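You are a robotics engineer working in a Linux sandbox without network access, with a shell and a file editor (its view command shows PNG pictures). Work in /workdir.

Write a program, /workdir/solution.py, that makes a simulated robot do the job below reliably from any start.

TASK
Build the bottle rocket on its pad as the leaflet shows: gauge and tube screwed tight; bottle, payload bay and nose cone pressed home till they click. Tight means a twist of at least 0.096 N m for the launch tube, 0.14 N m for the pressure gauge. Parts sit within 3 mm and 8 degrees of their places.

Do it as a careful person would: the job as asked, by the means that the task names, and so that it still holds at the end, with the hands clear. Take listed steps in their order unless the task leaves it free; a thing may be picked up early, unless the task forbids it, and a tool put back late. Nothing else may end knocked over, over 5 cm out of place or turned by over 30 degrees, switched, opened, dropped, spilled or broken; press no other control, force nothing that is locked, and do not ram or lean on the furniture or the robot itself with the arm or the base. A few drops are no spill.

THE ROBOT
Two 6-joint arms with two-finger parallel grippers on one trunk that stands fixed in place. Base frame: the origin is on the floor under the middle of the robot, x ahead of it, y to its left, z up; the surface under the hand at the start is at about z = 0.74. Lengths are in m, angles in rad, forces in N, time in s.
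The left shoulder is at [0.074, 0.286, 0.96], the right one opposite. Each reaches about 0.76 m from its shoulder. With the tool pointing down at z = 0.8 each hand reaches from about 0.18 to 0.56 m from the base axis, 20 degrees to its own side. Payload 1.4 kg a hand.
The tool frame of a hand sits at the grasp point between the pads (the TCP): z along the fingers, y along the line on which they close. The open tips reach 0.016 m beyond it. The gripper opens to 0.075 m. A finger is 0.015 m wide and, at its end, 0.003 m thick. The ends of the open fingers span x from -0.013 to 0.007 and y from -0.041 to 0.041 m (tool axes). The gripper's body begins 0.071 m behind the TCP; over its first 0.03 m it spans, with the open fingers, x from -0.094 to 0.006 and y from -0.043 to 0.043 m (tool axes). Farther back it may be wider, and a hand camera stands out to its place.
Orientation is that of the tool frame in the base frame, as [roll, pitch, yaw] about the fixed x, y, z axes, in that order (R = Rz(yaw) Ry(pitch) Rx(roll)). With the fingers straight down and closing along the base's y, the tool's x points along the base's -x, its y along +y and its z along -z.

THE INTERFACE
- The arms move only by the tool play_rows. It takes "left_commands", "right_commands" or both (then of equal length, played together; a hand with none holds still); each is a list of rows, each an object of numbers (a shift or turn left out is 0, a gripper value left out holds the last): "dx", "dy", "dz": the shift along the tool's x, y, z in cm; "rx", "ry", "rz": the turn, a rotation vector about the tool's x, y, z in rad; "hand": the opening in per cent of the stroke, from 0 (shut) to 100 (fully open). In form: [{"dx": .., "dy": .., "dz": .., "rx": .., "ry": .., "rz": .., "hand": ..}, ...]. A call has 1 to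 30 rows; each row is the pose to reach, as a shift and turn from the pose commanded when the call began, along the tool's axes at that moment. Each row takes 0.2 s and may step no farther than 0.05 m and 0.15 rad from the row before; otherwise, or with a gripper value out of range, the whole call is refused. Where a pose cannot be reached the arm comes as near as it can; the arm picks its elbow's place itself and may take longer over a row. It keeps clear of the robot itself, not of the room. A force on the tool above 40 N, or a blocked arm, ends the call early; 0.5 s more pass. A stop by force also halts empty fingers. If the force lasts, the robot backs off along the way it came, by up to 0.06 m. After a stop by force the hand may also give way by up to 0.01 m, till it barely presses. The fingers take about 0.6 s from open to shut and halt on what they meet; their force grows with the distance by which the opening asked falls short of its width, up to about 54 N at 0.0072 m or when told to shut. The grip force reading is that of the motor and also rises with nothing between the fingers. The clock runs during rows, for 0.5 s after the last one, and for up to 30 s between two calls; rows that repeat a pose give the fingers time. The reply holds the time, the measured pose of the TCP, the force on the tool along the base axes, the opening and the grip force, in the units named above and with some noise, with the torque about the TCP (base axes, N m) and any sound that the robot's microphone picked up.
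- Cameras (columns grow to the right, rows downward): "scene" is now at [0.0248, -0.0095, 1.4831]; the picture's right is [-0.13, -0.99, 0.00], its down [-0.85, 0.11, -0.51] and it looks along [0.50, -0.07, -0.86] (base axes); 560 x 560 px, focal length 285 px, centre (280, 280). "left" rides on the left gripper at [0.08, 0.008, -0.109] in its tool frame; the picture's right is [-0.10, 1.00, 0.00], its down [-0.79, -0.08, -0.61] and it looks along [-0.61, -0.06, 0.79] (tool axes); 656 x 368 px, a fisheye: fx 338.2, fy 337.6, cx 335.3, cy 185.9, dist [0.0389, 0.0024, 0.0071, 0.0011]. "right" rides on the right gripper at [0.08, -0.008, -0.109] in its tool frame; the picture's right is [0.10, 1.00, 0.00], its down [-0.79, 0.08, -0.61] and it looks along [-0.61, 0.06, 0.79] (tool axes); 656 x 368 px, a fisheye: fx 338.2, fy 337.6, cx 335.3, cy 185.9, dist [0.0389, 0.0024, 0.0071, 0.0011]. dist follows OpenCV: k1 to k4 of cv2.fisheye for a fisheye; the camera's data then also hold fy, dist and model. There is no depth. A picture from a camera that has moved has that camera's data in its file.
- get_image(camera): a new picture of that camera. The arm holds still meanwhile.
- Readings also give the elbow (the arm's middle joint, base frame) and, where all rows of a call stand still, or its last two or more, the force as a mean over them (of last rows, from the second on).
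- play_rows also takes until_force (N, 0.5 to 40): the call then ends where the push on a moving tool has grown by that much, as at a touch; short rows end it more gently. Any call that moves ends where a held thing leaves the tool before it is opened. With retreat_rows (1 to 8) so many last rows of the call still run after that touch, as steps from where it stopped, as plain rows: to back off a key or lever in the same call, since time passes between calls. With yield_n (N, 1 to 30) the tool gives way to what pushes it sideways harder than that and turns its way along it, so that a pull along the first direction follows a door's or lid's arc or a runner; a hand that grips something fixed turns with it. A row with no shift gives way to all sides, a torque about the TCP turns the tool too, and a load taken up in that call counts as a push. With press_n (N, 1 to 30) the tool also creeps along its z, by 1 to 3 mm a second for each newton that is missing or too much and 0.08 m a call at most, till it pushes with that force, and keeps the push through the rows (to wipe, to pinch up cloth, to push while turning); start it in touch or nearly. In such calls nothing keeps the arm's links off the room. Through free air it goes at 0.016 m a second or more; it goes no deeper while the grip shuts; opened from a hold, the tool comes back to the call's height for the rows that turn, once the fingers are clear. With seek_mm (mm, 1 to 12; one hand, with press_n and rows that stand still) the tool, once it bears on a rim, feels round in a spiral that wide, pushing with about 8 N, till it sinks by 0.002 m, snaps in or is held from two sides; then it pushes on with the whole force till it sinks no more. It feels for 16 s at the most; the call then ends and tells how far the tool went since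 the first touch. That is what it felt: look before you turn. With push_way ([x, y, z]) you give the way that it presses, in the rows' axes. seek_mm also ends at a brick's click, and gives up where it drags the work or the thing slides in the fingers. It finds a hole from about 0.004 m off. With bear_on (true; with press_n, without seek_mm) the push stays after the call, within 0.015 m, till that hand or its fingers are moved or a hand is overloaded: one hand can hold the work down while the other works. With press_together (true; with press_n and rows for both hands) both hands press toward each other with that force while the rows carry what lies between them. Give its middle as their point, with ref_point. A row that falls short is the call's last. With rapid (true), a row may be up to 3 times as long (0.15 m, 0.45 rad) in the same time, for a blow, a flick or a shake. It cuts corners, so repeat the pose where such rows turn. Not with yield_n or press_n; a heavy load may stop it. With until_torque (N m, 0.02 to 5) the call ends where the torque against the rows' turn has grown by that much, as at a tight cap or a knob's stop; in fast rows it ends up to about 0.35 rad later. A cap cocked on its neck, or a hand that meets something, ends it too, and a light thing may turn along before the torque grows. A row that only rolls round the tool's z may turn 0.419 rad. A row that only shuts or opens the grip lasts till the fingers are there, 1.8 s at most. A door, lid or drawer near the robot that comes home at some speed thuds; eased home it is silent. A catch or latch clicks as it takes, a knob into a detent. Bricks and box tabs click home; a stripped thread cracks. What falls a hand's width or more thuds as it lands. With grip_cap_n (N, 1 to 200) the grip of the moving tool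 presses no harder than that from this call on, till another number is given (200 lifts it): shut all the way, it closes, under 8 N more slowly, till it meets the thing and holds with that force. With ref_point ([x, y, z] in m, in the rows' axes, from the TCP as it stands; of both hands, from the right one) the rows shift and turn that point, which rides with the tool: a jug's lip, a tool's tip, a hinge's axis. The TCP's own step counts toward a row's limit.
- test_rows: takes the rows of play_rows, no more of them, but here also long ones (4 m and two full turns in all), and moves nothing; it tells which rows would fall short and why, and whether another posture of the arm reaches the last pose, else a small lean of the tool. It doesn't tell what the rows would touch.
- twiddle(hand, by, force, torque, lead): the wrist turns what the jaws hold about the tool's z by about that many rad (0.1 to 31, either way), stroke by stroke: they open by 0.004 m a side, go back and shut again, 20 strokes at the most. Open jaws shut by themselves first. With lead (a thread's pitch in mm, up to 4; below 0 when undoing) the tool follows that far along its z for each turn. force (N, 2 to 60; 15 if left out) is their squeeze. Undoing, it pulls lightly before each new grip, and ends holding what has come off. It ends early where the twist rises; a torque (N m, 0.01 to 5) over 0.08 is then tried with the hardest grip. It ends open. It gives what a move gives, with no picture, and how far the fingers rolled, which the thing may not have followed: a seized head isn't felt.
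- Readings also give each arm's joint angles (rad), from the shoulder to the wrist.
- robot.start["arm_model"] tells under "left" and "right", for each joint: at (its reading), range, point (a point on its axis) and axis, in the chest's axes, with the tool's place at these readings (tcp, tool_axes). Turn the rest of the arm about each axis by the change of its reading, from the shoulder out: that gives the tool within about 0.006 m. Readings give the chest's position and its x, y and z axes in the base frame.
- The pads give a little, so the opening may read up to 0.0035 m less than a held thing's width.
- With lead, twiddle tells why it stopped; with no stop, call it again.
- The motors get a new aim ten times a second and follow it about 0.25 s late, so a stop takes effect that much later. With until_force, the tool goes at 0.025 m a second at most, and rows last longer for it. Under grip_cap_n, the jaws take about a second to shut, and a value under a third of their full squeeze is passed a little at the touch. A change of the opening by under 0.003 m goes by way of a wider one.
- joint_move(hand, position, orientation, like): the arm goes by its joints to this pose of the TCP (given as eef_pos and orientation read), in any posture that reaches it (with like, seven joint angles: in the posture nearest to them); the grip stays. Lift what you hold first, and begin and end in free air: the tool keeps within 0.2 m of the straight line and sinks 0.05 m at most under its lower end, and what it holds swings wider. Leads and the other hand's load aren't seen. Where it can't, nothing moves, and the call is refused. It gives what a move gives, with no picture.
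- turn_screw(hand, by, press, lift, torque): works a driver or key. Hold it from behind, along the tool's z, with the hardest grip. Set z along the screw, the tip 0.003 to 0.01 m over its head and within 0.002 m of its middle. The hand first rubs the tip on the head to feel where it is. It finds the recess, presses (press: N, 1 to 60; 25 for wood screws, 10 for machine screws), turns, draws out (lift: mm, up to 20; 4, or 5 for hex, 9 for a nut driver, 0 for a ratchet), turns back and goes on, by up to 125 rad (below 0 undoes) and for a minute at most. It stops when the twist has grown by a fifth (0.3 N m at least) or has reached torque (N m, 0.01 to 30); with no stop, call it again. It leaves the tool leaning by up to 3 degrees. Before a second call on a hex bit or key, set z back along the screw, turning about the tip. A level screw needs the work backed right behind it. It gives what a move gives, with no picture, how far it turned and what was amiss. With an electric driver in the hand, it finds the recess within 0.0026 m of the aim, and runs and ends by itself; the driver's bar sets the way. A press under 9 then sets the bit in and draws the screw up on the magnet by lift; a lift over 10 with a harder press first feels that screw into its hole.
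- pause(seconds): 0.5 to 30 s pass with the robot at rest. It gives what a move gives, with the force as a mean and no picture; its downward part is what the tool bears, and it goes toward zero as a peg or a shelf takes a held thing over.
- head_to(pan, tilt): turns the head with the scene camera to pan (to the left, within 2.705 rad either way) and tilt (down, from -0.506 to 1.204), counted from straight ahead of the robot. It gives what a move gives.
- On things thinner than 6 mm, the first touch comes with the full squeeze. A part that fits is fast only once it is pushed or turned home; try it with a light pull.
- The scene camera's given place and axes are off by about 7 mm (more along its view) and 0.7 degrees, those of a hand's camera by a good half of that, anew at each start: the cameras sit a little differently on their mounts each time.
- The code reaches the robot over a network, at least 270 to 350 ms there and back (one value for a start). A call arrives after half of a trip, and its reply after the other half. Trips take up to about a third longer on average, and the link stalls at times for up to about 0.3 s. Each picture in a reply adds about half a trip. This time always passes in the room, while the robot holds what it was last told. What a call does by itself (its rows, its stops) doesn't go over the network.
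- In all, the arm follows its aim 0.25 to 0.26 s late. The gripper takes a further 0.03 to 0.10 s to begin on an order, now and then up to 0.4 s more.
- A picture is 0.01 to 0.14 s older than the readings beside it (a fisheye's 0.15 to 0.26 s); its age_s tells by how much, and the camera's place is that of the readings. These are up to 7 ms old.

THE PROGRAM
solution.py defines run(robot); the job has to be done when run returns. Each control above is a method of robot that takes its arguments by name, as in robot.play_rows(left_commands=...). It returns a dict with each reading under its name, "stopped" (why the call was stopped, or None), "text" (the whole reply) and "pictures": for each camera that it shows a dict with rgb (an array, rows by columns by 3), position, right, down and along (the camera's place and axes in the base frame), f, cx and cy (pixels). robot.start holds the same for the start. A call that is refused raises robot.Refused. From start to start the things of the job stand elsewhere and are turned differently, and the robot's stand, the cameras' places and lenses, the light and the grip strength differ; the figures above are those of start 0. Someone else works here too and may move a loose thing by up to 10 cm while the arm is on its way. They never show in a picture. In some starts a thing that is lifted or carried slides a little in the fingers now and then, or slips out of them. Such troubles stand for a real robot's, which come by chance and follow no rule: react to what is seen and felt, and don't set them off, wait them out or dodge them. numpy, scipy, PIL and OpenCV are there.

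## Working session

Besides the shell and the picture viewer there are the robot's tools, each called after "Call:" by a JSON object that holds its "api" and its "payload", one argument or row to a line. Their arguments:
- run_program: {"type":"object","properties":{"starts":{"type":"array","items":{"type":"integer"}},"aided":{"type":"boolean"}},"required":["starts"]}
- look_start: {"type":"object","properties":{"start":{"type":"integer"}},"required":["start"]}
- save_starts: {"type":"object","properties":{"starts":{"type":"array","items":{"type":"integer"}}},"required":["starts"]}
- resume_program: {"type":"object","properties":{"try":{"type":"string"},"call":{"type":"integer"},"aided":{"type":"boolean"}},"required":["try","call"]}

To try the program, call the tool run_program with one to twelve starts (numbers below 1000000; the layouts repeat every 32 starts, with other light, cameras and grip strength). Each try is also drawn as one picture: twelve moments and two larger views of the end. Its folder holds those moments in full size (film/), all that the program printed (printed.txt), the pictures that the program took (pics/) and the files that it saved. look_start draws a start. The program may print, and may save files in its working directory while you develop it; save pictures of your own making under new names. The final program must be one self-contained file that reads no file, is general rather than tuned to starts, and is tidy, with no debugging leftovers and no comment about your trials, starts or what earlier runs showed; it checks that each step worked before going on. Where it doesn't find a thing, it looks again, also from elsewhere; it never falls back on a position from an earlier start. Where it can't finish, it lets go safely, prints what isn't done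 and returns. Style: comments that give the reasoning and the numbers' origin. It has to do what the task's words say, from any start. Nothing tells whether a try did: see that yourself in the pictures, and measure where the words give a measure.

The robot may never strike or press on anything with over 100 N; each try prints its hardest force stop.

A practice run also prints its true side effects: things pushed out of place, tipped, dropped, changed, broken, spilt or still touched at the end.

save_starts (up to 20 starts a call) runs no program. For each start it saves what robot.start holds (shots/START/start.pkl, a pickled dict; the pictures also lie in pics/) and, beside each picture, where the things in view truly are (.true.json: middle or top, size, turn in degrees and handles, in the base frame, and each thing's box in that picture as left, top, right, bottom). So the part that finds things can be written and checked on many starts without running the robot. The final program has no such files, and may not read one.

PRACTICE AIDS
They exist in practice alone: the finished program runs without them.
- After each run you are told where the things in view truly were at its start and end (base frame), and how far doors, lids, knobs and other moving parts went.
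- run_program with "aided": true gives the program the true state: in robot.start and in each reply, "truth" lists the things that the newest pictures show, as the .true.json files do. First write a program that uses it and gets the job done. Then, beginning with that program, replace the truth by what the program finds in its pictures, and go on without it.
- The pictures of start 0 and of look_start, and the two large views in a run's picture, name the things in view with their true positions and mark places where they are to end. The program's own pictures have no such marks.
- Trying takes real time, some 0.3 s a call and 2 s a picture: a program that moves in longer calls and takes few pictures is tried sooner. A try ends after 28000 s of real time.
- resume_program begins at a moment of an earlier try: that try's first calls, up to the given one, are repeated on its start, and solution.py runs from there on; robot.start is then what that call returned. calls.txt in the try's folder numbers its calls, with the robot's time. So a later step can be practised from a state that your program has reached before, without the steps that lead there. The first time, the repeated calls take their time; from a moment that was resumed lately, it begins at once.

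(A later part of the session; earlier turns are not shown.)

```bash
cd /workdir; cat src/g_sight.py
```

```text
# ---------------------------------------------------------------------------
# Finding things and keeping track of them
# ---------------------------------------------------------------------------

# The colours by which each kind is sought, and the height and half width of that patch in mm.
# The large and striking come first, so that they are not taken for something smaller.
TELLTALES = dict(
    pad=(['green'], 22, 70), leaflet=(['green'], 41, 32), rack=(['wood', 'red'], 20, 55),
    stand=(['wood'], 20, 35), can=(['blue'], 35, 32), collar=(['yellow'], 28, 26),
    nose=(['red'], 45, 32), bay=(['white'], 22, 30), gauge=(['white', 'black'], 25, 20),
    chute=(['orange'], 22, 15), seal=(['black'], 5, 16), ballast=(['lead'], 12, 21),
    bottle=(['red'], 91, 22), tube=(['white'], 20, 14), fin=(['red'], 10, 22))
LEAFLET_PATCH = (0.143, 0.022, 0.041)       # its dark green picture of the rocket from above
FURNITURE = ('pad', 'leaflet', 'rack', 'stand')
# Scores of View.match(): enough from one picture, enough from several, and proof of absence.
SURE, SEEN, UNSEEN = 0.5, 0.33, -0.15
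AREA = (0.505, 0), (0.335, 0.7)       # the middle and the half sizes of where things are sought
first = operator.itemgetter(0)


def resting_poses(kind, fallen):
    """The ways in which a thing may stand or lie on a flat surface, its middle over the origin."""
    yaws = dict(can=np.arange(0, 90, 15), leaflet=np.arange(-115, -64, 5)).get(
        kind, np.arange(0, 360, 15) if kind in FURNITURE + ('fin',) else [0])
    turns = [rot_z(yaw * DEG) for yaw in yaws]
    if fallen and kind not in FURNITURE:
        if kind in ('gauge', 'collar', 'can', 'bottle', 'bay', 'ballast'):
            turns += [R @ rot_x(TURN / 2) for R in turns]
        rolls = dict(can=[45], fin=[0, 180], seal=[]).get(kind, [0])
        leans = dict(gauge=[58, 90], collar=[97]).get(kind, [90])
        turns += [rot_z(yaw * DEG) @ rot_x(tilt * DEG) @ rot_z(roll * DEG)
                  for yaw in range(0, 360, 20) for tilt in leans for roll in rolls]
    shape = SHAPES[kind]
    return [frame([*-(R @ shape.centre)[:2], -(shape.corners @ R[2]).min()], R) for R in turns]


class World:
    def __init__(self, start, make_arm):
        self.state = state = Filter()
        self.arms = [make_arm(state, name, start) for name in ('left', 'right')]
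        self.head = Node(state, None, camera_pose(start['pictures']['scene']))
        self.head_camera = Node(state, self.head, np.eye(4), six(5, 5, 8, 0.5, 0.5, 0.5))
        self.table_colours = {}
        self.parts = parts = {kind: Thing(state, kind) for kind in TELLTALES
                              if kind not in ('tube', 'fin')}
        parts['socket'] = Thing(state, 'socket', parts['pad'], frame(SOCKET_PLACE),
                                six(1, 1, 0.3, 0, 0, 0))
        parts['stud'] = Thing(state, 'stud', parts['pad'], frame(STUD_PLACE), six(2, 2, 0.5, 0, 0, 0))
        parts['tube'] = Thing(state, 'tube', parts['stand'], STAND_HOLE, six(2, 2, 0.5, 1, 1, 0))
        self.fins = [Thing(state, 'fin', parts['rack'], slot, six(2, 1, 0.3, 1, 0.3, 1))
                     for slot in RACK_SLOTS]
        parts['rocket'] = Thing(state, 'rocket', parts['socket'])     # the room that it will take up
        parts['rocket'].found = False
        self.things = [*parts.values(), *self.fins]
        self.scores = {}
        self.setbacks = 0       # how often the present step has gone wrong
        self.footprint = []     # places where things have stood, which therefore are table

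    def bodies(self, camera, without=()):
        return ([body for arm in self.arms for body in arm.bodies(camera) if body[2] not in without]
                + [(thing.shape, thing.pose(), thing) for thing in self.things
                   if thing.known() and thing not in without] + [(TRUNK, np.eye(4), None)])

    def group(self, node):
        """A node with all that rides on it."""
        return [node] + [t for t in self.things if t is not node and t.found and t.rides_on(node)]

    def ground(self, p):
        """The height of what a loose thing would lie on at p."""
        pad = self.parts['pad']
        on_pad = pad.found and (abs(carry(inv(pad.local), p)[:2]) < pad.shape.high[:2]).all()
        return TABLE + PAD_TOP * on_pad

    def posture(self):
        return [(arm.q, arm.gap) for arm in self.arms], self.head.local

    def revisit(self, views):
        """Each of some views in turn, with the robot as it stood for that picture."""
        now = self.posture()
        for view in [*views, None]:
            joints, self.head.local = view.posture if view else now
            for arm, (arm.q, arm.gap) in zip(self.arms, joints):
                arm.correct(0)
            if view:
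                yield view

    def study(self, picture, camera, focus=(), widely=False):
        """Learn from a picture. The things in focus are checked more closely than the rest.
        A loose thing that is not where it was is sought all over the picture."""
        view = View(picture, camera, self.posture())
        self.table_colours[camera] = view.read_colours(self.bodies(camera),
                                                       self.table_colours.get(camera))
        self.scores, hints, nodes = {}, {}, []
        fingers = camera.parent.fingers if widely and camera is not self.head_camera else []
        for node in fingers + self.things:
            if node in fingers or node.known() and self.worth_fitting(view, node, focus):
                if self.track(view, node, node in focus, hints):
                    nodes.append(node)
        self.fit(view, [n for n in nodes if n in fingers or n.known()], hints)
        for thing in self.things:
            score = self.scores.get(thing, 1) * thing.found
            if thing.parent is None and score < (SEEN if thing in focus else UNSEEN):
                self.find(thing, [view], SURE)
        return view

    @staticmethod
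    def worth_fitting(view, thing, focus):
        middle = thing.middle()
        pixels = thing.shape.radius * view.scale(middle)
        near = any(t.rides_on(thing) for t in focus) or view.scale(middle) > 600 or not focus
        return thing.kind != 'leaflet' and near and pixels > 4 and view.shows(view.project(middle), -0.7 * pixels)

    def pixel_spread(self, view, node, X, own=False):
        """The covariance of where X shows in the picture; with own, from the node's place alone."""
        J = view.slopes(np.array([X, X]), np.eye(2)) @ (node.jacobian() - view.camera.jacobian())
        at = node.at if own else slice(None)
        return J[:, at] @ self.state.P[at, at] @ J[:, at].T

    def track(self, view, node, closely, hints):
        """Check by its colours where a node shows. Returns whether its edges should be fitted."""
        X = carry(node.pose(), node.shape.centre)
        loose = isinstance(node, Thing) and not isinstance(node.parent, Thing)
        if isinstance(node, Thing) and not (loose or closely):
            if np.trace(self.pixel_spread(view, node, X, own=True)) < 3 ** 2:
                return True
        spread = self.pixel_spread(view, node, X)
        reach = 3 * math.sqrt(np.linalg.eigvalsh(spread)[1]) + 3 + loose * 0.012 * view.scale(X)
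        group = self.group(node)
        score, share, shift, noise = view.match([(n.shape, n.pose(), n) for n in group],
                                                self.bodies(view.camera, group), min(reach, 70))
        if shift is None or share < 0.2:
            return False
        if share > 0.4:
            self.scores[node] = score
        if score < 0.15:
            return score > -0.1 and np.trace(spread) < 3 ** 2
        if loose and shift @ np.linalg.solve(spread + noise, shift) > 3.5 ** 2:
            if node.parent is None:
                node.blur(six(15, 15, 0, 0, 0, 5))
            elif node.parent is view.camera.parent:
                node.blur(six(8, 0.3, 8, 0.3, 8, 0.3))      # it has slid between the pads
            else:
                return True
        hints[node] = node.shape.centre, view.project(X) + shift, noise
        return True

    @staticmethod
    def lose(thing):
        thing.last_place = thing.place()
        thing.parent, thing.found, thing.built = None, False, False

    def trial(self, view, thing, T, reach, detail=26):
        """How well a thing shows within reach of the pose T: the score, its weight as evidence,
        the best pose, and a hint for fit()."""
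        group, X = self.group(thing), carry(T, thing.shape.centre)
        pixels = view.scale(X) * thing.shape.radius
        if not view.shows(view.project(X), -0.5 * pixels):
            return 0, 0, T, None
        score, share, shift, noise = view.match(
            [(n.shape, T @ inv(thing.pose()) @ n.pose(), None) for n in group],
            self.bodies(view.camera, group), reach * view.scale(X) + 2, detail)
        if shift is None or share < (0.3 if thing.kind in FURNITURE else 0.5):
            return 0, 0, T, None
        uv = view.project(X) + shift
        return (score, share * min(1, pixels / 16), shifted(T, view.on_plane(uv, X[2]) - X),
                (thing.shape.centre, uv, noise))

    def free(self, thing, T):
        """Whether a thing could be at T without reaching deep into another."""
        points = carry(T, np.vstack([thing.shape.skin, thing.shape.centre]))
        return all(t.shape.distance(carry(inv(t.pose()), points)).min() > -0.005
                   for t in self.things if t.known() and not t.rides_on(thing))

    def sightings(self, view, thing, fallen):
        """The poses, with their scores, in which a thing would best explain patches of its colour."""
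        colours, height, half = TELLTALES[thing.kind]
        poses, reach = resting_poses(thing.kind, fallen), min(0.5 * thing.shape.radius + 0.01, 0.07)
        others = self.bodies(view.camera, self.group(thing))
        for uv in self.patches(view, others, colours, height * MM, half * MM):
            floor = TABLE if thing.kind in FURNITURE else self.ground(view.on_plane(uv, TABLE + 0.02))
            tried = []
            for T in poses:
                patch = carry(T, LEAFLET_PATCH if thing.kind == 'leaflet' else thing.shape.centre)
                up = patch[2] if fallen else height * MM
                T = shifted(T, [*(view.on_plane(uv, floor + up) - patch)[:2], floor])
                tried.append(self.trial(view, thing, T, reach, 16))
            T = max(tried, key=first)[2]
            score, weight, T, _ = max(
                (self.trial(view, thing, swung(T, carry(T, thing.shape.centre), rot_z(yaw * DEG)),
                            0.3 * reach) for yaw in ((0, -5, 5) if len(poses) > 1 else (0,))), key=first)
            if score > 0.05 and (abs(T[:2, 3] - AREA[0]) < AREA[1]).all() and (
                    thing.kind in FURNITURE or self.free(thing, T)):
                yield score * weight ** 0.3, T

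    def find(self, thing, views, needed=SEEN, fallen=True):
        """Put a thing where some views agree best that it is, if they do agree on a place."""

        def poll(T):
            votes = [self.trial(view, thing, T, 0.008) for view in self.revisit(views)]
            scores, weights = np.array([vote[:2] for vote in votes]).T
            return scores @ weights / (weights.sum() + 0.1), votes

        haunts = thing.seat.haunts() if thing.seat and not thing.found else []
        poses = [thing.pose()] * thing.found + [thing.seat.base.pose() @ local for local in haunts]
        polls = [poll(T) for T in poses]
        if max(map(first, polls), default=0) < SURE + 0.1:
            for _, T in sorted((sighting for view in self.revisit(views)
                                for sighting in self.sightings(view, thing, fallen)), key=first)[::-1]:
                apart = [norm(offset(T, P) / six(15, 15, 15, 30, 30, 30)) for P in poses]
                if len(poses) < 6 and min(apart, default=9) > 1:
                    poses.append(T)
                    polls.append(poll(T))
        score, votes = max(polls, key=first, default=(-1, None))
        self.polls = [(round(float(s), 2), T[:2, 3].round(2).tolist()) for (s, _), T in zip(polls, poses)] #DEV
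        if thing.kind == 'leaflet':
            needed *= 0.5       # its print and the wall behind it cost it half of its score
        if score < needed or thing.found and score < polls[0][0] + 0.1:
            return
        best = list(map(first, polls)).index(score)
        if best < len(haunts):
            base, T, sigma = thing.seat.base, haunts[best], six(3, 3, 4, 8, 8, 4)
        else:
            base, T = None, max(votes, key=lambda vote: vote[0] * vote[1])[2]
            if len(resting_poses(thing.kind, fallen)) > 1:
                turned = [swung(T, T[:3, 3], rot_z(yaw * DEG)) for yaw in (0, -3, 3, -7, 7)]
                (score, votes), T = max(((poll(T), T) for T in turned), key=lambda p: p[0][0])
            sigma = six(30, 30, 0.1, 0, 0, 8) if abs(T[2, 2]) > 0.99 else six(30, 30, 2, 6, 6, 12)
        thing.put(base, T, sigma, carry(T, thing.shape.centre))
        thing.found, self.scores[thing] = True, score
        for view, (fits, _, _, hint) in zip(self.revisit(views), votes):
            if fits > SEEN / 2:
                self.fit(view, self.group(thing), {thing: hint})
        self.footprint.append(thing.place()[:2])

    @staticmethod
    def patches(view, bodies, colours, height, half):
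        """The pixels of up to three patches of these colours that no known body accounts for."""
        cell = max(0.004, half / 4)
        xy = grid(np.subtract(*AREA) - 0.03, (np.add(AREA[1], 0.03) * 2 / cell).astype(int), cell)
        uv = view.project(np.dstack([xy, np.full(xy.shape[:2], TABLE + height)]))
        like = np.max([view.like(COLOURS.index(c), uv) for c in colours], 0) * view.shows(uv)
        likely = like > 0.3
        like[likely] -= view.like(view.cast(bodies, uv[likely])[3], uv[likely])
        like = np.float32(np.maximum(like, 0) * likely)
        inner, outer = (cv2.GaussianBlur(like, (0, 0), k * half / cell) for k in (0.55, 1.5))
        contrast = inner - outer
        peaks = (contrast >= cv2.dilate(contrast, np.ones((7, 7)))) & (contrast > 0.08)
        return uv[peaks][np.argsort(-contrast[peaks])[:3]]

    def fit(self, view, nodes, hints):
        """Update the filter with the nodes' edges, seeking them ever nearer to where they should be."""
        if not nodes:
            return
        state, total, samples = self.state, np.zeros(len(self.state.P)), {}
        for i, reach in enumerate((0, 8, 5, 3, 2, 2)):
            if i in (1, 3):
                samples = view.outlines(nodes, self.bodies(view.camera))
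            H, b, camera = np.zeros_like(state.P), np.zeros_like(total), view.camera.jacobian()
            for node in nodes:
                A, g = self.evidence(view, node, samples.get(node), hints.get(node), reach)
                J = node.jacobian() - camera
                H += J.T @ A @ J
                b += J.T @ g
            P = np.linalg.solve(np.eye(len(H)) + state.P @ H, state.P)
            step = P @ (b + H @ total) - total
            state.correct(step)
            total += step
        state.P = (P + P.T) / 2

    @staticmethod
    def evidence(view, node, samples, hint, reach):
        """What the picture says of a node's twist against the camera: information matrix and vector."""
        T = node.pose()
        A, g = np.zeros((6, 6)), np.zeros(6)
        if samples and len(samples[0]) > 5:
            edges, colours, side = samples
            X, uv, normal, _ = view.edge_places(T, edges)
            miss, quality = view.find_edges(uv, normal, colours, reach)
            noise = 0.3 * reach
            weight = quality / (1 + (miss / noise) ** 2) ** 1.5 / noise ** 2
            # Blur makes an outline seem up to 0.4 pixels too wide or narrow all round.
            rows = np.c_[view.slopes(X, normal), side]
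            A, g = rows.T * weight @ rows, rows.T @ (weight * miss)
            share = A[:6, 6] / (A[6, 6] + 0.4 ** -2)
            A, g = A[:6, :6] - np.outer(share, A[6, :6]), g[:6] - share * g[6]
        if hint:
            X = carry(T, hint[0])
            rows = view.slopes(np.array([X, X]), np.eye(2))
            miss = hint[1] - view.project(X)
            doubt = 1 + (reach > 0) * miss @ np.linalg.solve(hint[2], miss) / 2
            weighted = np.linalg.solve(hint[2] * doubt, rows)
            A, g = A + rows.T @ weighted, g + weighted.T @ miss
        # However many edges agree, the model's own errors set a floor to what they can tell.
        X = carry(T, node.shape.centre)
        ray = X - view.camera.place()
        across, turn = 0.15 * MM + 0.3 / view.scale(X), 0.1 * DEG + 0.2 * MM / node.shape.radius
        along = across + norm(ray) * (0.002 + 0.25 * MM / node.shape.radius)
        floor = pose_twists(X, onto(UP, ray)) * [across, across, along, *[turn] * 3]
        damp = np.linalg.inv(np.eye(6) + A @ floor @ floor.T)
        return damp @ A, damp @ g
```

```bash
cd /workdir; cat src/h_space.py src/i_arm.py src/k_scout.py
```

```text
# ---------------------------------------------------------------------------
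# Keeping clear of things
# ---------------------------------------------------------------------------

ROOMY = 0.035       # clearances are not told apart beyond this
STROKE = 0.075      # the gripper's full opening


def finger_balls():
    """Balls (x, y, z, radius) that fill the finger on the +y side."""
    balls = []
    for z in (13.7, 8, 1, -7, -15, -24, -34, -45, -55):
        front, back, inner, outer, thin = (np.interp(-z, -FINGER[:, 0], c) for c in FINGER.T[1:])
        for share in np.linspace(0, 1, math.ceil((front - back) / (9 - min(z, 0) / 8)) + 1):
            r = (outer + share * (thin - outer) - inner) / 2
            balls.append((front - r + share * (back - front + 2 * r), inner + r, z, r))
    return np.array(balls) * MM


FINGER_BALLS = finger_balls()
# The gripper's body, its motor, the camera and its stalk; all are 4 mm larger than life.
BODY_BALLS = np.array(
    [(x, y, -84, 22) for x in (-78, -56, -32, -10) for y in (-38, -13, 13, 38)]
    + [(-44, 0, z, 42) for z in (-125, -160)] + [(80, y, -110, 19) for y in (-7, 7)]
    + [(x, 0, -128 + x / 5, 12) for x in (5, 25, 45, 62)]) * MM


def hand_balls(gap, load=np.zeros((0, 4))):
    """The hand's balls and those of its load, for an opening or for each of a stack of openings."""
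    balls = np.vstack([BODY_BALLS, load, FINGER_BALLS, FINGER_BALLS * [1, -1, 1, 1]])
    side = np.repeat([0, 0.5, -0.5], [len(BODY_BALLS) + len(load), len(FINGER_BALLS), len(FINGER_BALLS)])
    return balls + np.multiply.outer(gap, np.outer(side, [0, 1, 0, 0]))


def link_balls(points):
    """Balls along the forearm and the wrist."""
    share = np.linspace(0, 1, 6)[:, None]
    line = points[..., 2:3, :] * (1 - share) + points[..., 3:4, :] * share
    line = np.concatenate([line, points[..., 4:5, :]], -2)
    return np.concatenate([line, np.full(line.shape[:-1] + (1,), 0.055)], -1)


def placed(T, balls):
    centres = carry(T, balls[..., :3])
    return np.concatenate([centres, np.broadcast_to(balls[..., 3:], centres.shape[:-1] + (1,))], -1)


def room_between(a, b):
    """The narrowest gap between two sets of balls."""
    return (cdist(a[:, :3], b[:, :3]) - a[:, 3:] - b[:, 3]).min()


class Space:
    """What one arm has to keep clear of."""

    def __init__(self, world, arm, ignore=(), loaded=False, other_arm=True):
        self.arm = arm
        self.solids = [(inv(t.pose()), t.shape) for t in world.things if t.known()
                       and not any(t.rides_on(n) for n in (*ignore, arm))] + [(np.eye(4), TRUNK)]
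        self.load = np.vstack([np.zeros((0, 4))] + [np.pad(carry(t.local, t.shape.skin), ((0, 0), (0, 1)))
                                                    for t in world.things if loaded and t.parent is arm])
        other = world.arms[world.arms[0] is arm]
        self.other = np.vstack([link_balls(other.points), placed(other.tool, BODY_BALLS[::3]),
                                [[*other.tool[:3, 3], 0.05]]]) if other_arm else np.zeros((0, 4))

    def clearance(self, q, gap, grazing=False):
        """How far the arm stays from everything, for each of a stack of joint readings.

        With grazing, the fingertips may come down to the table."""
        points, _, tool = self.arm.chain(q)
        balls = np.concatenate([link_balls(points), placed(tool, hand_balls(gap, self.load))], 1)
        centres, radii = balls[..., :3].reshape(-1, 3), balls[..., 3].ravel()
        room = centres[:, 2] - radii - TABLE
        if grazing:
            room[(radii < 0.005) & (room > -0.0015)] += 0.01
        room = np.minimum(room, ROOMY)
        for T, shape in self.solids:
            middle = carry(inv(T), shape.centre)
            near = np.flatnonzero(centres[:, 2] - radii < middle[2] + shape.radius + ROOMY)
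            near = near[norm(centres[near] - middle) - radii[near] < shape.radius + ROOMY]
            if len(near):
                room[near] = np.minimum(room[near], shape.distance(carry(T, centres[near])) - radii[near])
        room = room.reshape(len(q), -1).min(1)
        coarse = balls[:, ::3]
        if len(self.other):
            apart = norm(coarse[:, :, None, :3] - self.other[:, :3]) - self.other[:, 3] - 0.02
            room = np.minimum(room, (apart.min(2) - coarse[..., 3]).min(1))
        # The arm's own foot is a column 0.05 m in radius under its shoulder.
        camera = carry(tool, BODY_BALLS[18, :3]) - shoulder(self.arm.side)
        return np.minimum(room, np.where(camera[:, 2] < 0.08, norm(camera[:, :2]) - 0.07, ROOMY))

    def sweep(self, a, b):
        """Joint readings from a to b, close enough together for nothing to slip between them."""
        return np.linspace(a, b, 2 + int(self.length(a, b) / 0.008))

    @staticmethod
    def length(a, b):
        """About how far the hand's farthest point goes; the figures are each joint's lever."""
        return norm((a - b) * [0.5, 0.5, 0.4, 0.24, 0.18, 0.12])

    def stops(self, start, goal):
        """Where a path may turn: above and behind both of its ends, and high over the table."""
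        arm, poses = self.arm, []
        for q in (start, goal):
            T = arm.chain(q)[2]
            back, home = -T[:3, 2], -level(q[0])
            poses += [shifted(T, way * far) for far in (0.03, 0.07, 0.13, 0.2)
                      for way in (UP, back, unit(UP + home), unit(UP + 3 * home))]
        for bearing in np.linspace(start[0], goal[0], 3):
            poses += [frame(shoulder(arm.side) + out * level(bearing) + up * UP, pointing(bearing, tilt))
                      for out, up, tilt in ((0.3, 0, 0.1), (0.45, 0.03, 0.55), (0.33, 0.17, 0.5),
                                            (0.48, 0.17, 0.9))]
        stops = arm.solve(np.array(poses))
        return np.vstack([start, goal, stops[slack(stops) > 0.03]])

    def path(self, goal, gap):
        """The shortest way by some stops that keeps clear, as closely spaced joint readings."""
        stops = self.stops(self.arm.q, goal)
        ends, at_ends = self.arm.chain(stops[:2])[2][:, :3, 3], self.clearance(stops[:2], gap)

        def spare(q, wanted):
            """Near its ends a path can't be asked for more room than the ends have."""
            away = norm(self.arm.chain(q)[2][:, None, :3, 3] - ends)
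            asked = at_ends - 0.0015 + wanted * 10 * np.maximum(away - 0.05, 0)
            return self.clearance(q, gap) - np.minimum(wanted, asked.min(1))

        for wanted in (0.025, 0.008):
            cost = self.length(stops[:, None], stops) + 0.03
            bad = spare(stops, wanted) < 0
            cost[bad] = cost[:, bad] = 0
            proved = set()
            for _ in range(120):
                _, before = dijkstra(cost, indices=1, return_predecessors=True)
                if before[0] < 0:
                    break
                route = [0]
                while route[-1] != 1:
                    route.append(before[route[-1]])
                legs = list(zip(route, route[1:]))
                for i, j in legs:
                    if (i, j) not in proved and spare(self.sweep(stops[i], stops[j]), wanted).min() < 0:
                        cost[i, j] = cost[j, i] = 0
                        break
                    proved.add((i, j))
                else:
                    return np.vstack([self.sweep(stops[i], stops[j])[1:] for i, j in legs])
        raise Trouble(f'no clear way for the {self.arm.name} arm')


# ---------------------------------------------------------------------------
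# Moving an arm
# ---------------------------------------------------------------------------

class Arm(ArmModel):
    """The poses given to these methods are where the tool is to be in truth."""

    def __init__(self, robot, state, name, start):
        super().__init__(state, name, start)
        self.robot = robot
        self.command = self.reading
        self.lead = np.zeros(6)     # what is added to a command, against sag and friction
        self.opening = STROKE
        self.parked = False
        self.stopped, self.heard = None, ''

    def play(self, commands, **options):
        """Play poses as the motors count them. Returns False if that was stopped on the way."""
        self.parked = False
        for first in range(0, len(commands), 30):
            batch = commands[first:first + 30]
            steps = inv(self.command) @ np.array(batch)
            rows = [dict(zip(('dx', 'dy', 'dz', 'rx', 'ry', 'rz', 'hand'),
                             map(float, (*100 * D[:3, 3], *rotvec(D), 100 * self.opening / STROKE))))
                    for D in steps]
            reply = self.robot.play_rows(**{f'{self.name}_commands': rows}, **options)
            self.read(reply)
            self.command = batch[-1]
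            self.heard += str(reply.get('heard') or '')
            self.stopped = reply['stopped'] or ('out of reach' in reply['text'] and 'out of reach')
            if self.stopped:
                self.command = self.reading
                return False
        return True

    def follow(self, q, pace=0.045, hold=0, **options):
        """Go along joint readings, at most pace (one figure, or one for each) in a row's time."""
        poses = np.concatenate([[self.command], nudged(forward(self.side, q)[2], self.lead)])
        steps = inv(poses[:-1]) @ poses[1:]
        pace = np.broadcast_to(pace, len(q))
        # A row may step 0.05 m and 0.15 rad; slow rows turn more slowly too.
        time = np.r_[0, np.cumsum(np.maximum(
            norm(steps[:, :3, 3]) / pace, norm(rotvec(steps)) / np.minimum(0.13, 8 * pace)) + 1e-9)]
        commands = []
        for t in np.linspace(0, time[-1], math.ceil(time[-1]) + 1)[1:]:
            i = min(np.searchsorted(time, t), len(q)) - 1
            share = (t - time[i]) / (time[i + 1] - time[i])
            commands.append(nudged(poses[i], share * offset(poses[i], poses[i + 1])))
        return self.play(commands + commands[-1:] * hold, **options)

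    def reach(self, poses):
        q = self.solve(np.array(poses))
        if slack(q).min() < 0:
            raise Trouble(f'out of the {self.name} arm\'s reach')
        return q

    def line(self, T, pace=0.015):
        """Go straight to T."""
        if not self.follow(self.reach([T]), pace):
            raise Trouble(f'the {self.name} arm was stopped: {self.stopped}')

    def settle(self, T, across=0.001, along=0.002, tries=4, pace=0.015):
        """Go straight to T, and correct until the readings agree: across and along the upright.
        The height is corrected only once, as the fingers may be standing on something."""
        self.line(T, pace)
        for again in range(tries):
            miss = offset(self.tool, T)
            if norm(miss[:2]) < across and (abs(miss[2]) < along or again) and norm(miss[3:]) < 0.012:
                return
            self.trim(T, [0.9, 0.9, 0 if again else 0.9, 0.7, 0.7, 0.7])
            self.line(T, pace)

    def trim(self, T, share=0.9, point=None):
        """From now on, make up for a share of the tool's miss of T, as it shows at some point."""
        miss = offset(self.tool, T)
        lever = np.zeros(3) if point is None else point - self.tool[:3, 3]
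        miss[:3] += np.cross(miss[3:], lever)
        miss *= share
        miss[:3] -= np.cross(miss[3:], lever)
        self.lead = np.clip(self.lead + miss, -LEAD_LIMIT, LEAD_LIMIT)

    def press(self, T, point, force):
        """With the tool at T, bear down on a point with so many N.

        Each joint is sent as far beyond as its share of the load calls for. A command that merely
        lay lower would also push outward, and cock the part."""
        torques = np.cross(self.axes, point - self.points) @ (-force * UP)
        if not self.follow(self.reach([T]) + torques / STIFFNESS, 0.008, hold=1):
            raise Trouble(f'the {self.name} arm was stopped: {self.stopped}')

    def grip(self, opening, squeeze=None):
        """Bring the fingers to an opening, pressing with no more than a squeeze in N on the way."""
        self.opening = min(opening, STROKE)
        self.play([self.command] * (6 if squeeze else 2), **({'grip_cap_n': squeeze} if squeeze else {}))

    def roll_lag(self):
        """By how much the last joint trails its command, clockwise."""
        return (inverse(self.side, self.command) - self.q)[5]

    def ease(self):
        """Stop pushing against whatever the hand has met."""
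        self.line(self.tool)


LEAD_LIMIT = six(10, 10, 14, 2, 2, 2)       # more than sag and friction call for
STIFFNESS = np.array([120, 120, 120, 45, 11, 11])   # of the joints, in N m for each rad of lag


# ---------------------------------------------------------------------------
# Looking and moving about
# ---------------------------------------------------------------------------

class Scout:
    def __init__(self, robot):
        self.robot = robot
        self.world = World(robot.start, functools.partial(Arm, robot))
        self.arms, self.parts = self.world.arms, self.world.parts

    def look(self, arm, *focus, widely=False):
        picture = self.robot.get_image(camera=arm.name)['pictures'][arm.name]
        return self.world.study(picture, arm.camera, focus, widely)

    def look_closely(self, *focus):
        """Look with each hand that is out over the table."""
        scores = {}
        for arm in self.arms:
            if not arm.parked:
                self.look(arm, *focus)
                scores.update({t: max(s, scores.get(t, -1)) for t, s in self.world.scores.items()})
        self.world.scores = scores

    def other(self, arm):
        return self.arms[self.arms[0] is arm]

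    def look_from_above(self):
        for arm in self.arms:
            self.park(arm)
        picture = self.robot.get_image(camera='scene')['pictures']['scene']
        self.world.head.local = camera_pose(picture)
        return self.world.study(picture, self.world.head_camera)

    def travel(self, arm, T):
        """Go to T by a clear way, the other arm having made room."""
        self.park(self.other(arm))
        self.move(arm, T)

    def move(self, arm, T):
        space = Space(self.world, arm, loaded=True)
        gap = max(arm.gap, arm.opening)
        q = space.path(arm.reach([T])[0], gap)
        arm.lead = np.array([0, 0, SAG, 0, 0, 0])
        if not arm.follow(q, np.clip(0.005 + 1.2 * space.clearance(q, gap), 0.008, 0.045)):
            raise Trouble(f'the {arm.name} arm was stopped: {arm.stopped}')

    def park(self, arm):
        if not arm.parked and not any(thing.parent is arm for thing in self.world.things):
            self.move(arm, self.post(arm, 65, 0.27, 1.0, 10, 65))
            arm.parked = True

    @staticmethod
    def post(arm, bearing, out, z, tilt, facing):
        """A pose by bearing and distance from the shoulder; degrees count to the arm's own side."""
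        place = shoulder(arm.side) + out * level(arm.side * bearing * DEG)
        return frame([*place[:2], z], pointing(arm.side * facing * DEG, tilt * DEG))

    def lend_an_eye(self, arm, thing, moves):
        """Bring the other hand's camera to where it sees a held thing's foot across the view of
        the holding hand, which tells depth poorly. It leaves room for some moves of that hand."""
        helper, foot = self.other(arm), thing.place()
        way, far, dip, aside, tilt = np.array(list(itertools.product(
            np.arange(0, 360, 15) * DEG, (0.2, 0.25, 0.3, 0.36), np.array([15, 25, 35, 45]) * DEG,
            np.array([-35, 0, 35]) * DEG, np.array([10, 22, 34, 46]) * DEG))).T
        rays = np.cos(dip)[:, None] * level(way) - np.sin(dip)[:, None] * UP
        tools = frame(foot - far[:, None] * rays, pointing(way + aside, tilt)) @ frame(-helper.camera.local[:3, 3])
        x, y, z = np.einsum('nij,ni->jn', (tools @ helper.camera.local)[:, :3, :3], rays)
        across, down = abs(np.arctan2(x, z)) / DEG, np.arctan2(y, z) / DEG
        # The fingers fill the middle of the picture's lower half.
        shown = (across < 38) & (down > -20) & (down < np.where(across > 26, 8, -9))
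        q = helper.solve(tools)
        able = shown & (slack(q) > 0.15)
        rays, far, tools, q = rays[able], far[able], tools[able], q[able]
        if not len(q):
            return
        space = Space(self.world, helper)
        space.other = np.vstack([space.other + [*move, 0] for move in (np.zeros(3), *moves)])
        worth = norm(np.cross(rays, unit(foot - arm.camera.place()))) / (far + 0.1)
        bodies = arm.bodies(helper.camera) + [(t.shape, t.pose(), t) for t in self.world.things
                                              if t.known() and t is not thing]
        points, best = carry(thing.pose(), thing.shape.skin), []
        for i in np.argsort(-worth):
            if len(best) < 25 and space.clearance(q[i:i + 1], helper.gap)[0] > 0.025:
                eye = (tools[i] @ helper.camera.local)[:3, 3]
                hidden = cast(bodies, eye, unit(points - eye))[0] < norm(points - eye) - 0.003
                best.append((worth[i] * (1 - hidden.mean()), i))
        for worth, i in sorted(best)[:-4:-1]:
            with contextlib.suppress(Trouble):
                note(f'helper worth {worth:.1f} far {far[i]}') #DEV
                return self.move(helper, tools[i])

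    def survey(self):
        """Find everything. Seeing the same things from many postures also tells the arms' errors."""
        world = self.world
        self.polls = {} #DEV
        self.robot.head_to(pan=0, tilt=0.95)
        views = [self.look_from_above()]
        for arm, post in itertools.product(self.arms, SURVEY):
            for kind in LANDMARKS:
                if not self.parts[kind].found:
                    world.find(self.parts[kind], views[-1:], SURE, fallen=False)
            self.travel(arm, self.post(arm, *post))
            views.append(self.look(arm, widely=True))
        for kind in TELLTALES:
            if kind in self.parts and self.parts[kind].parent is None:
                world.find(self.parts[kind], views, SEEN / 2, fallen=False)
                self.polls[kind] = world.polls #DEV

    def seek(self, thing):
        """Find a thing, if it has been lost sight of: from above, then from ever more sides.
        Whatever else is missing is sought along with it."""
        if thing.known():
            return
        note(f'=== seek {thing.kind}') #DEV
        views = [self.look_from_above()]
        last = thing.last_place if thing.last_place is not None else self.parts['pad'].place()
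        posts = sorted(((arm, self.post(arm, *post)) for arm in self.arms for post in SURVEY),
                       key=lambda p: norm(carry(p[1], [-0.08, 0, 0.2]) - last))
        for arm, T in posts:
            try:
                self.travel(arm, shifted(T, 0.02 * UP))
            except Trouble:
                continue
            views.append(self.look(arm))
            for lost in self.world.things * (len(views) % 2):
                if not lost.found and lost.kind != 'rocket':
                    self.world.find(lost, views, SEEN if len(views) < 12 else 0.7 * SEEN)
                    note('  find', lost.kind, self.world.polls, lost.parent and lost.parent.kind) #DEV
            if thing.known():
                return
        raise Trouble(f'the {thing.kind} is not to be seen')


SAG = 0.003
LANDMARKS = ('pad', 'rack', 'stand', 'can', 'collar', 'nose')
SURVEY = [(45, 0.2, 0.97, 0, 20), (15, 0.38, 0.97, 4, -60), (-30, 0.43, 0.97, 12, -55),
          (0, 0.36, 1.0, 28, -5), (-15, 0.32, 0.97, 0, 10), (-45, 0.2, 0.97, 0, 5)]
```

```bash
cd /workdir; cat src/j_plan.py
```

```text
# ---------------------------------------------------------------------------
# Choosing grips, and routes for a thing that one grip can't take all the way
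# ---------------------------------------------------------------------------

@dataclass
class Grip:
    pose: np.ndarray    # the tool in the thing's frame
    point: np.ndarray   # the middle between the pads, in the thing's frame
    width: float        # the opening that is read when the thing is held
    opening: float      # the opening with which the fingers pass over it
    back: float         # how far the tool draws back along its z to be clear of it
    cost: float


# Where each kind is best held, in mm: the point's x and height, the way that the tool leans
# (degrees), how far toward the fingertips the point lies from the TCP, the least height of the tips
# (they stay over the table and over the rim of what the part sinks into), the part's width there,
# and the lean that suits best.
HOLDS = dict(
    gauge=[(0, 22, 0, 5, 9, 40, 10)],
    tube=[(0, 80, 0, 3, 60, 20, 10)],
    seal=[(0, 4, 0, 12, 0.5, 33, 10)],
    collar=[(0, 40, 0, 3, 20, 48, 15)],
    can=[(0, 52, 45, 4, 30, 61, 20)],
    fin=[(30, 42, 180, 3, 20, 4, 30), (38, 34, 180, 6, 20, 4, -10), (27, 40, 0, 3, 20, 4, -40)],
    bottle=[(0, 115, 0, 3, 80, 52, 30)],
    bay=[(0, 14, 0, 5, 3, 60, 15)],
    ballast=[(0, 13.5, 0, 12.5, 10.3, 43, 10)],
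    chute=[(0, 22, 0, 5, 9, 27, 15)],
    nose=[(0, 36, 0, 8, 12, 59, 20)])
# Other places by which a part can be held if it has fallen or is hard to get at: the point's x and
# height, the axes of a tool that would come straight down there, and the width.
ODD_HOLDS = dict(
    gauge=[(0, z, DOWN, width) for z, width in ((17, 40), (25, 40), (6, 23))],
    tube=[(0, z, DOWN, 20) for z in (25, 47, 75)],
    seal=[(0, z, DOWN, 33) for z in (3, 5)],
    collar=[(0, z, DOWN, 48) for z in (12, 26, 41)],
    can=[(0, z, rot_z(45 * DEG) @ DOWN, 61) for z in (9, 31, 55)],
    fin=[(22, 30, DOWN, 4), (42, 18, DOWN, 4), (27.5, 8, rot_z(TURN / 4) @ DOWN, 55),
         (27.5, 16, rot_z(TURN / 4) @ DOWN, 55), (6, 32, rot_x(TURN / 4), 64)],
    bottle=[(0, z, DOWN, 52) for z in (72, 95, 120)],
    bay=[(0, z, DOWN, width) for z, width in ((6, 60), (19, 60), (29, 52))],
    ballast=[(0, z, DOWN, 43) for z in (4, 9, 14)],
    chute=[(0, z, DOWN, 27) for z in (8, 17, 26)],
    nose=[(0, z, DOWN, 59) for z in (10, 26, 42)])
# The squeeze in N: gentle for what is hollow or soft, hard for the thin tube that has to be screwed.
SQUEEZE = dict(gauge=20, tube=45, seal=4, collar=10, can=15, fin=20, bottle=12, bay=20, ballast=20,
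               chute=10, nose=15)


def tried_grip(kind, pose, point, width, spare, cost):
    """A list with that grip, if the hand then touches the thing with its pads alone."""
    shape = SHAPES[kind]
    balls = placed(pose, hand_balls(min(width + 3, 1.1 * width) * MM))
    back = np.clip(0.028 - carry(inv(pose), shape.corners)[:, 2].min(), 0.04, 0.085)
    # The pads give by about 1 mm, and the bottle a little itself. The seal is squeezed by 1.6 mm:
    # at 0.44 N a mm that holds it, yet leaves it round enough to pass over the tube.
    read = width - dict(bottle=3, seal=1.6, fin=0.4, tube=2).get(kind, 0.8)
    grip = Grip(pose, point, read * MM, min((width + spare) * MM, STROKE), back, cost)
    return [grip] if (shape.distance(balls[:, :3]) - balls[:, 3]).min() > 0 else []


@functools.cache
def good_grips(kind):
    grips = []
    tips = np.array([(x, 0, FINGER[0, 0]) for x in FINGER[0, 1:3]]) * MM
    for (x, z, facing, depth, lowest, width, best), tilt in itertools.product(HOLDS[kind], range(-40, 71, 10)):
        # A shallow grip is taken nearer to the corner of the tips that hangs lowest.
        within = np.array([4 * math.sin(tilt * DEG) * (depth > 10), 0, depth]) * MM
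        point = np.array([x, 0, z]) * MM
        pose = frame(point, pointing(facing * DEG, tilt * DEG)) @ frame(-within)
        pose[2, 3] += max(0, lowest * MM - carry(pose, tips)[:, 2].min())
        grips += tried_grip(kind, pose, point, width, 16, min(0.5 * ((tilt - best) / 40) ** 2, 1.5))
    return grips


@functools.cache
def odd_grips(kind):
    """Grips from all sides, out to the very tips; a round part holds even a little short of its middle."""
    grips = []
    for (x, z, axes, width), tilt in itertools.product(ODD_HOLDS[kind], range(-175, 181, 5)):
        pads = [(0, 4, 0), (0, 9, 0.3), (0, 12.5, 0.8), (4, 13, 1.2), (-3.5, 13, 1.2)]
        if kind != 'fin' and 30 < tilt < 70:
            pads += [(aside, 15 + 0.08 * width, 3) for aside in (-4, 0)]
        point = np.array([x, 0, z]) * MM
        off_centre = norm(point - SHAPES[kind].centre) / 0.04
        for aside, depth, cost in pads * (tilt % 15 == 0 or 40 < tilt < 60):
            pose = frame(point, axes @ rot_y(tilt * DEG)) @ frame([-aside * MM, 0, -depth * MM])
            grips += tried_grip(kind, pose, point, width, 9, 1.5 + cost + off_centre)
    return grips


def likenesses(kind):
    """The turns about its own axis that make no difference to a thing."""
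    return np.arange(0, TURN, dict(fin=TURN, can=TURN / 4).get(kind, SPIN_STEP))


def spun(T, angle):
    return T @ frame(R=rot_z(angle))


SPIN_STEP = 10 * DEG
LIFT = 0.03         # takes any part out of its holder


@dataclass
class Fit:
    """How a part goes onto its base. Heights are those of its foot over its seat, in m."""
    mouth: float        # where the close fit begins
    clear: float        # where it is above everything
    play: float         # how far off it may be at the mouth and still go in
    rests: float = 0    # where the hand leaves off lowering it
    push: float = 3     # the force, in N, with which it is pressed down there
    shove: float = 4    # the force with which it is helped on if it sticks before that
    snaps: bool = False


SET_DOWN, INTO_RACK = Fit(0.011, 0.004, 0.004, push=1), Fit(0.009, 0.009, 0.0015, push=1)
HOVER = 0.018


@dataclass
class Station:
    """A pose in which a thing is taken or left, and what that costs with each arm and grip."""
    pose: np.ndarray
    cost: np.ndarray    # by arm and grip
    spin: np.ndarray    # by arm and grip: the best turn of the thing about its own axis
    base: Thing = None  # what it rests on there
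    fit: Fit = None
    giver: Arm = None   # for a station in the air: the arm that hands the thing to the other
    turn: float = 0     # how far the base has to be turned first


class Router:
    """Plans how one thing gets from where it is to where it belongs."""

    def __init__(self, world, thing, held_by=None, odd=False):
        """held_by is the grip in which the thing is now. With odd, odd grips may be used to take it."""
        self.world, self.thing, self.in_hand = world, thing, bool(held_by)
        extra = []
        if held_by:
            extra = [dataclasses.replace(held_by, pose=inv(thing.local), cost=0)]
        elif odd:
            self.grips = odd_grips(thing.kind)
            costs = self.source().cost + [grip.cost for grip in self.grips]
            best = {}       # for each arm and each way of the tool
            for arm, i in zip(*np.unravel_index(np.argsort(costs, None)[:np.isfinite(costs).sum()], costs.shape)):
                best.setdefault((arm, *self.grips[i].pose[:3, 1:3].ravel().round(2)), i)
            extra = [self.grips[i] for i in set(best.values())]
        self.grips = good_grips(thing.kind) + extra

    def costs(self, poses, rise):
        """What it costs each arm to hold the thing at some poses with each grip, to draw back from
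        there, and to lift it. The cost grows from 0 as a joint nears its end or the hand an obstacle."""
        grips = self.grips
        tools = poses[..., None, :, :] @ np.array([grip.pose for grip in grips])
        back = tools @ frame([[0, 0, -grip.back] for grip in grips])
        gaps = np.broadcast_to([grip.opening for grip in grips], tools.shape[:-2])
        costs = np.full((2, *gaps.shape), np.inf)
        for arm, cost in zip(self.world.arms, costs):
            space = Space(self.world, arm, [self.thing], other_arm=False)
            q = arm.solve(np.array([tools, back, shifted(tools, rise * UP)]))
            # Near a straight elbow, a few mm more of reach take a great deal of its range.
            margin = np.minimum(slack(q), 0.5 * (q[..., 2] - 0.45)).min(0)
            able = (margin > 0.02) & (tools[..., 2, 2] < 0.5)
            if able.any():
                q = q[:, able]
                room = np.min([space.clearance(k, gaps[able], grazing=True) for k in q], 0)
                cost[able] = (np.where(room > 0.001, (np.maximum(0.012 - room, 0) / 0.007) ** 2, np.inf)
                              + (np.maximum(0.3 - margin[able], 0) / 0.2) ** 2
                              + 0.3 * (q[0, :, 4] - TURN / 4) ** 2 + 0.08 * q[0, :, 5] ** 2)
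        # After a setback the costs are shaken up, so that the same thing is not tried over and over.
        setbacks = self.world.setbacks
        return costs + max(setbacks - 1, 0) * np.random.default_rng(setbacks).random(costs.shape)

    def station(self, pose, base=None, fit=SET_DOWN, spins=None, to_turn=False):
        """With to_turn, the hand should be able to go on clockwise from there."""
        spins = likenesses(self.thing.kind) if spins is None else spins
        costs = self.costs(spun(pose, spins), max(LIFT, fit.clear + HOVER))
        if to_turn:
            easy = costs < costs.min((0, 1, 2)) + 3
            run = np.cumprod([np.roll(easy, k, 1) for k in range(1, 16)], 0).sum(0) * SPIN_STEP
            costs += 1.5 / (run + 0.3)
        return Station(pose, costs.min(1), spins[costs.argmin(1)], base, fit)

    def source(self):
        pose = self.thing.pose()
        if self.in_hand:
            cost = np.full((2, len(self.grips)), np.inf)
            cost[self.world.arms.index(self.thing.parent), -1] = 0
            return Station(pose, cost, cost)
        return self.station(pose)

    def spots(self):
        """Some free places on the table, well within the area in which things have stood."""
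        world, thing = self.world, self.thing
        hull = ConvexHull(np.array(world.footprint)).equations
        points = grid(np.subtract(*AREA), (np.array(AREA[1]) / 0.01).astype(int), 0.02).reshape(-1, 2)
        points = points[(points @ hull[:, :2].T + hull[:, 2]).max(1) < 0]
        points = np.c_[points, np.full(len(points), TABLE)]
        solids = Space(world, world.arms[0], [thing]).solids
        room = np.min([shape.distance(carry(T, points + z * UP))
                       for T, shape in solids for z in (0.01, 0.06)], 0)
        spots = []
        for i in np.argsort(-np.minimum(room, 0.09) + 0.02 * points[:, 0]):
            if room[i] > thing.shape.high[0] + 0.02 and all(norm(points[i] - p) > 0.055 for p in spots):
                spots.append(points[i])
        return spots[:24]

    def relays(self):
        """Ever more places where the thing might be set down for a new grip."""
        world, kind = self.world, self.thing.kind
        yield []
        if kind == 'fin':
            rack = world.parts['rack']
            taken = [fin.place() for fin in world.fins if fin.known() and fin.parent not in world.arms]
            yield [self.station(T, rack, INTO_RACK) for T in rack.pose() @ np.array(RACK_SLOTS)
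                   if all(norm(T[:3, 3] - p) > 0.02 for p in taken)]
        spots, step = self.spots(), dict(fin=45, can=30).get(kind, 360)
        spins = likenesses(kind)[::1 if step < 360 else 2]
        yield [self.station(frame(p, rot_z(yaw * DEG)), spins=spins)
               for p in spots for yaw in range(0, 90 if kind == 'can' else 360, step)]
        arms = np.arange(2)[:, None] + np.zeros(len(self.grips))
        yield [Station(None, np.where(arms == i, HANDOVER_COST, np.inf), arms * 0, giver=arm)
               for i, arm in enumerate(world.arms)]

    def route(self, goals):
        """The first leg of the cheapest route to one of some stations."""
        stations = [self.source(), *goals]
        for more in self.relays():
            stations += more
            leg = self.first_leg(stations, len(goals))
            if leg.cost < 2 * LEG_COST + 1.5:
                return leg
        while leg.end and leg.end.giver:
            leg.meeting = self.meeting(leg.arm, leg.grip, leg.then)
            if leg.meeting:
                break
            leg.end.cost[self.world.arms.index(leg.arm), [grip is leg.grip for grip in self.grips]] = np.inf
            leg = self.first_leg(stations, len(goals))
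        return leg

    def first_leg(self, stations, goals):
        """Of the cheapest route from the first station to one of the next so many."""
        price = np.array([grip.cost / 2 for grip in self.grips])
        only_good = np.where(np.arange(len(price)) < len(good_grips(self.thing.kind)), 0, np.inf)
        arrive = np.float32([station.cost + price for station in stations])
        leave = np.float32([np.where(self.world.arms[0] is s.giver, [[np.inf], [0]], [[0], [np.inf]]) + price
                            if s.giver else s.cost + price for s in stations])
        leave[1:] += only_good
        legs = np.array([(arrive + cost).min((1, 2)) for cost in leave]) + LEG_COST
        legs[1:1 + goals] = np.inf
        total, before = dijkstra(np.where(legs < np.inf, legs, 0), indices=0, return_predecessors=True)
        stops = [1 + total[1:1 + goals].argmin()]
        if total[stops[0]] == np.inf:
            return Leg(np.inf)
        while before[stops[0]]:
            stops.insert(0, before[stops[0]])
        at = np.unravel_index((leave[0] + arrive[stops[0]]).argmin(), leave[0].shape)
        end, then, goal = (stations[stop] for stop in (stops[0], stops[:2][-1], stops[-1]))
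        return Leg(total[stops[-1]], self.world.arms[at[0]], self.grips[at[1]], stations[0].spin[at],
                   end, end.spin[at], then, goal)

    def meeting(self, giver, held_by, then):
        """How an arm can hand the thing to the other, for the way on to a station: the pose of the
        giver's tool, and the taker's grip with its turn about the thing's axis. None if it can't."""
        taker = self.world.arms[self.world.arms[0] is giver]
        theirs = placed(held_by.pose, hand_balls(np.array([held_by.width, held_by.opening])))
        theirs = np.vstack([*theirs, theirs[1] - [*held_by.pose[:3, 2] * 0.02, 0]])
        takes = []
        for grip, onward in zip(good_grips(self.thing.kind), then.cost[self.world.arms.index(taker)]):
            for spin in likenesses(self.thing.kind)[::3 if self.thing.kind != 'can' else 1] if onward < np.inf else ():
                pose = spun(np.eye(4), spin) @ grip.pose
                own = np.vstack([placed(pose @ frame([0, 0, -back]), hand_balls(gap))
                                 for back, gap in ((0, grip.width), (0, grip.opening), (0.02, grip.opening))])
                room = room_between(own, theirs)
                if room > 0.002:
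                    takes.append((grip, spin, inv(held_by.pose) @ pose,
                                  grip.cost + onward + (max(0.012 - room, 0) / 0.007) ** 2))
        if not takes:
            return None
        tools = np.array([frame(place, pointing(-giver.side * yaw * DEG, tilt * DEG) @ rot_z(roll * DEG))
                          for place in MEETING_PLACES for yaw in (20, 45, 70, 95) for tilt in (15, 40, 65, 90)
                          for roll in range(-120, 121, 30)])
        q = giver.solve(tools)
        tools, q = tools[slack(q) > 0.15], q[slack(q) > 0.15]
        meets = tools[:, None] @ np.array([take[2] for take in takes])
        r = taker.solve(np.array([meets, meets @ frame([0, 0, -0.08])]))
        margin = np.minimum(slack(r).min(0), slack(q)[:, None])
        costs = (np.where(margin > 0.1, (np.maximum(0.5 - margin, 0) / 0.3) ** 2, np.inf)
                 + [take[3] for take in takes] + 5 * tools[:, None, 2, 3])
        spaces = [Space(self.world, arm, [self.thing], other_arm=False) for arm in (giver, taker)]
        for i, j in zip(*np.unravel_index(np.argsort(costs, None)[:min(np.isfinite(costs).sum(), 300)], costs.shape)):
            links = link_balls(giver.chain(q[i])[0]), link_balls(taker.chain(r[0, i, j])[0])
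            hands = placed(tools[i], BODY_BALLS), placed(meets[i, j], BODY_BALLS)
            if min(spaces[0].clearance(q[i:i + 1], STROKE).min(), spaces[1].clearance(r[:, i, j], STROKE).min(),
                   room_between(np.vstack([links[0], hands[0]]), links[1]),
                   room_between(links[0], hands[1])) > 0.02:
                return tools[i], *takes[j][:2]
        return None

    def swing(self, angle):
        """How best to take hold of the thing to turn it about its axis: the arm, the grip, the turn
        of the thing at which to begin, and how much of angle is done in one stroke."""
        thing, step = self.thing, math.copysign(SPIN_STEP, angle)
        around = np.arange(0, TURN, SPIN_STEP)
        costs = self.costs(spun(thing.pose(), around), 0)
        starts = np.rint(likenesses(thing.kind) / SPIN_STEP).astype(int)
        count = min(math.ceil(angle / step), 18)
        ahead = costs[:, (starts + np.arange(count + 1)[:, None] * int(np.sign(angle))) % len(around)]
        # What rides on the thing turns with the hand, so it need only be missed at the start.
        riders = self.world.group(thing)[1:]
        for (i, start), (j, grip) in itertools.product(enumerate(starts), enumerate(self.grips * bool(riders))):
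            balls = placed(spun(thing.pose(), around[start]) @ grip.pose, hand_balls(grip.opening))
            room = min((r.shape.distance(carry(inv(r.pose()), balls[:, :3])) - balls[:, 3]).min() for r in riders)
            ahead[:, :, i, j] += np.inf if room < 0.001 else (max(0.008 - room, 0) / 0.005) ** 2
        done = np.minimum(np.arange(1, count + 1) * SPIN_STEP, abs(angle))
        worst = np.maximum.accumulate(ahead, 1)[:, 1:]
        total = worst + [grip.cost for grip in self.grips] + (1.5 * min(abs(angle), 3) / done)[:, None, None]
        a, n, i, j = np.unravel_index(total.argmin(), total.shape)
        if total[a, n, i, j] == np.inf:
            raise Trouble(f'no way to turn the {thing.kind}')
        return self.world.arms[a], self.grips[j], around[starts[i]], math.copysign(done[n], angle)


@dataclass
class Leg:
    cost: float             # of the whole route
    arm: Arm = None
    grip: Grip = None
    taken_at: float = 0     # the turn about the thing's own axis with which the grip is taken
    end: Station = None
    left_at: float = 0      # the same where it is left
    then: Station = None    # the station after that
    goal: Station = None
    meeting: tuple = None   # if the leg ends in the air: see Router.meeting()


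LEG_COST, HANDOVER_COST = 2.5, 1.5
MEETING_PLACES = [(x, y, z) for x in (0.33, 0.42) for y in (-0.1, 0.1) for z in (0.93, 1.06)]
```

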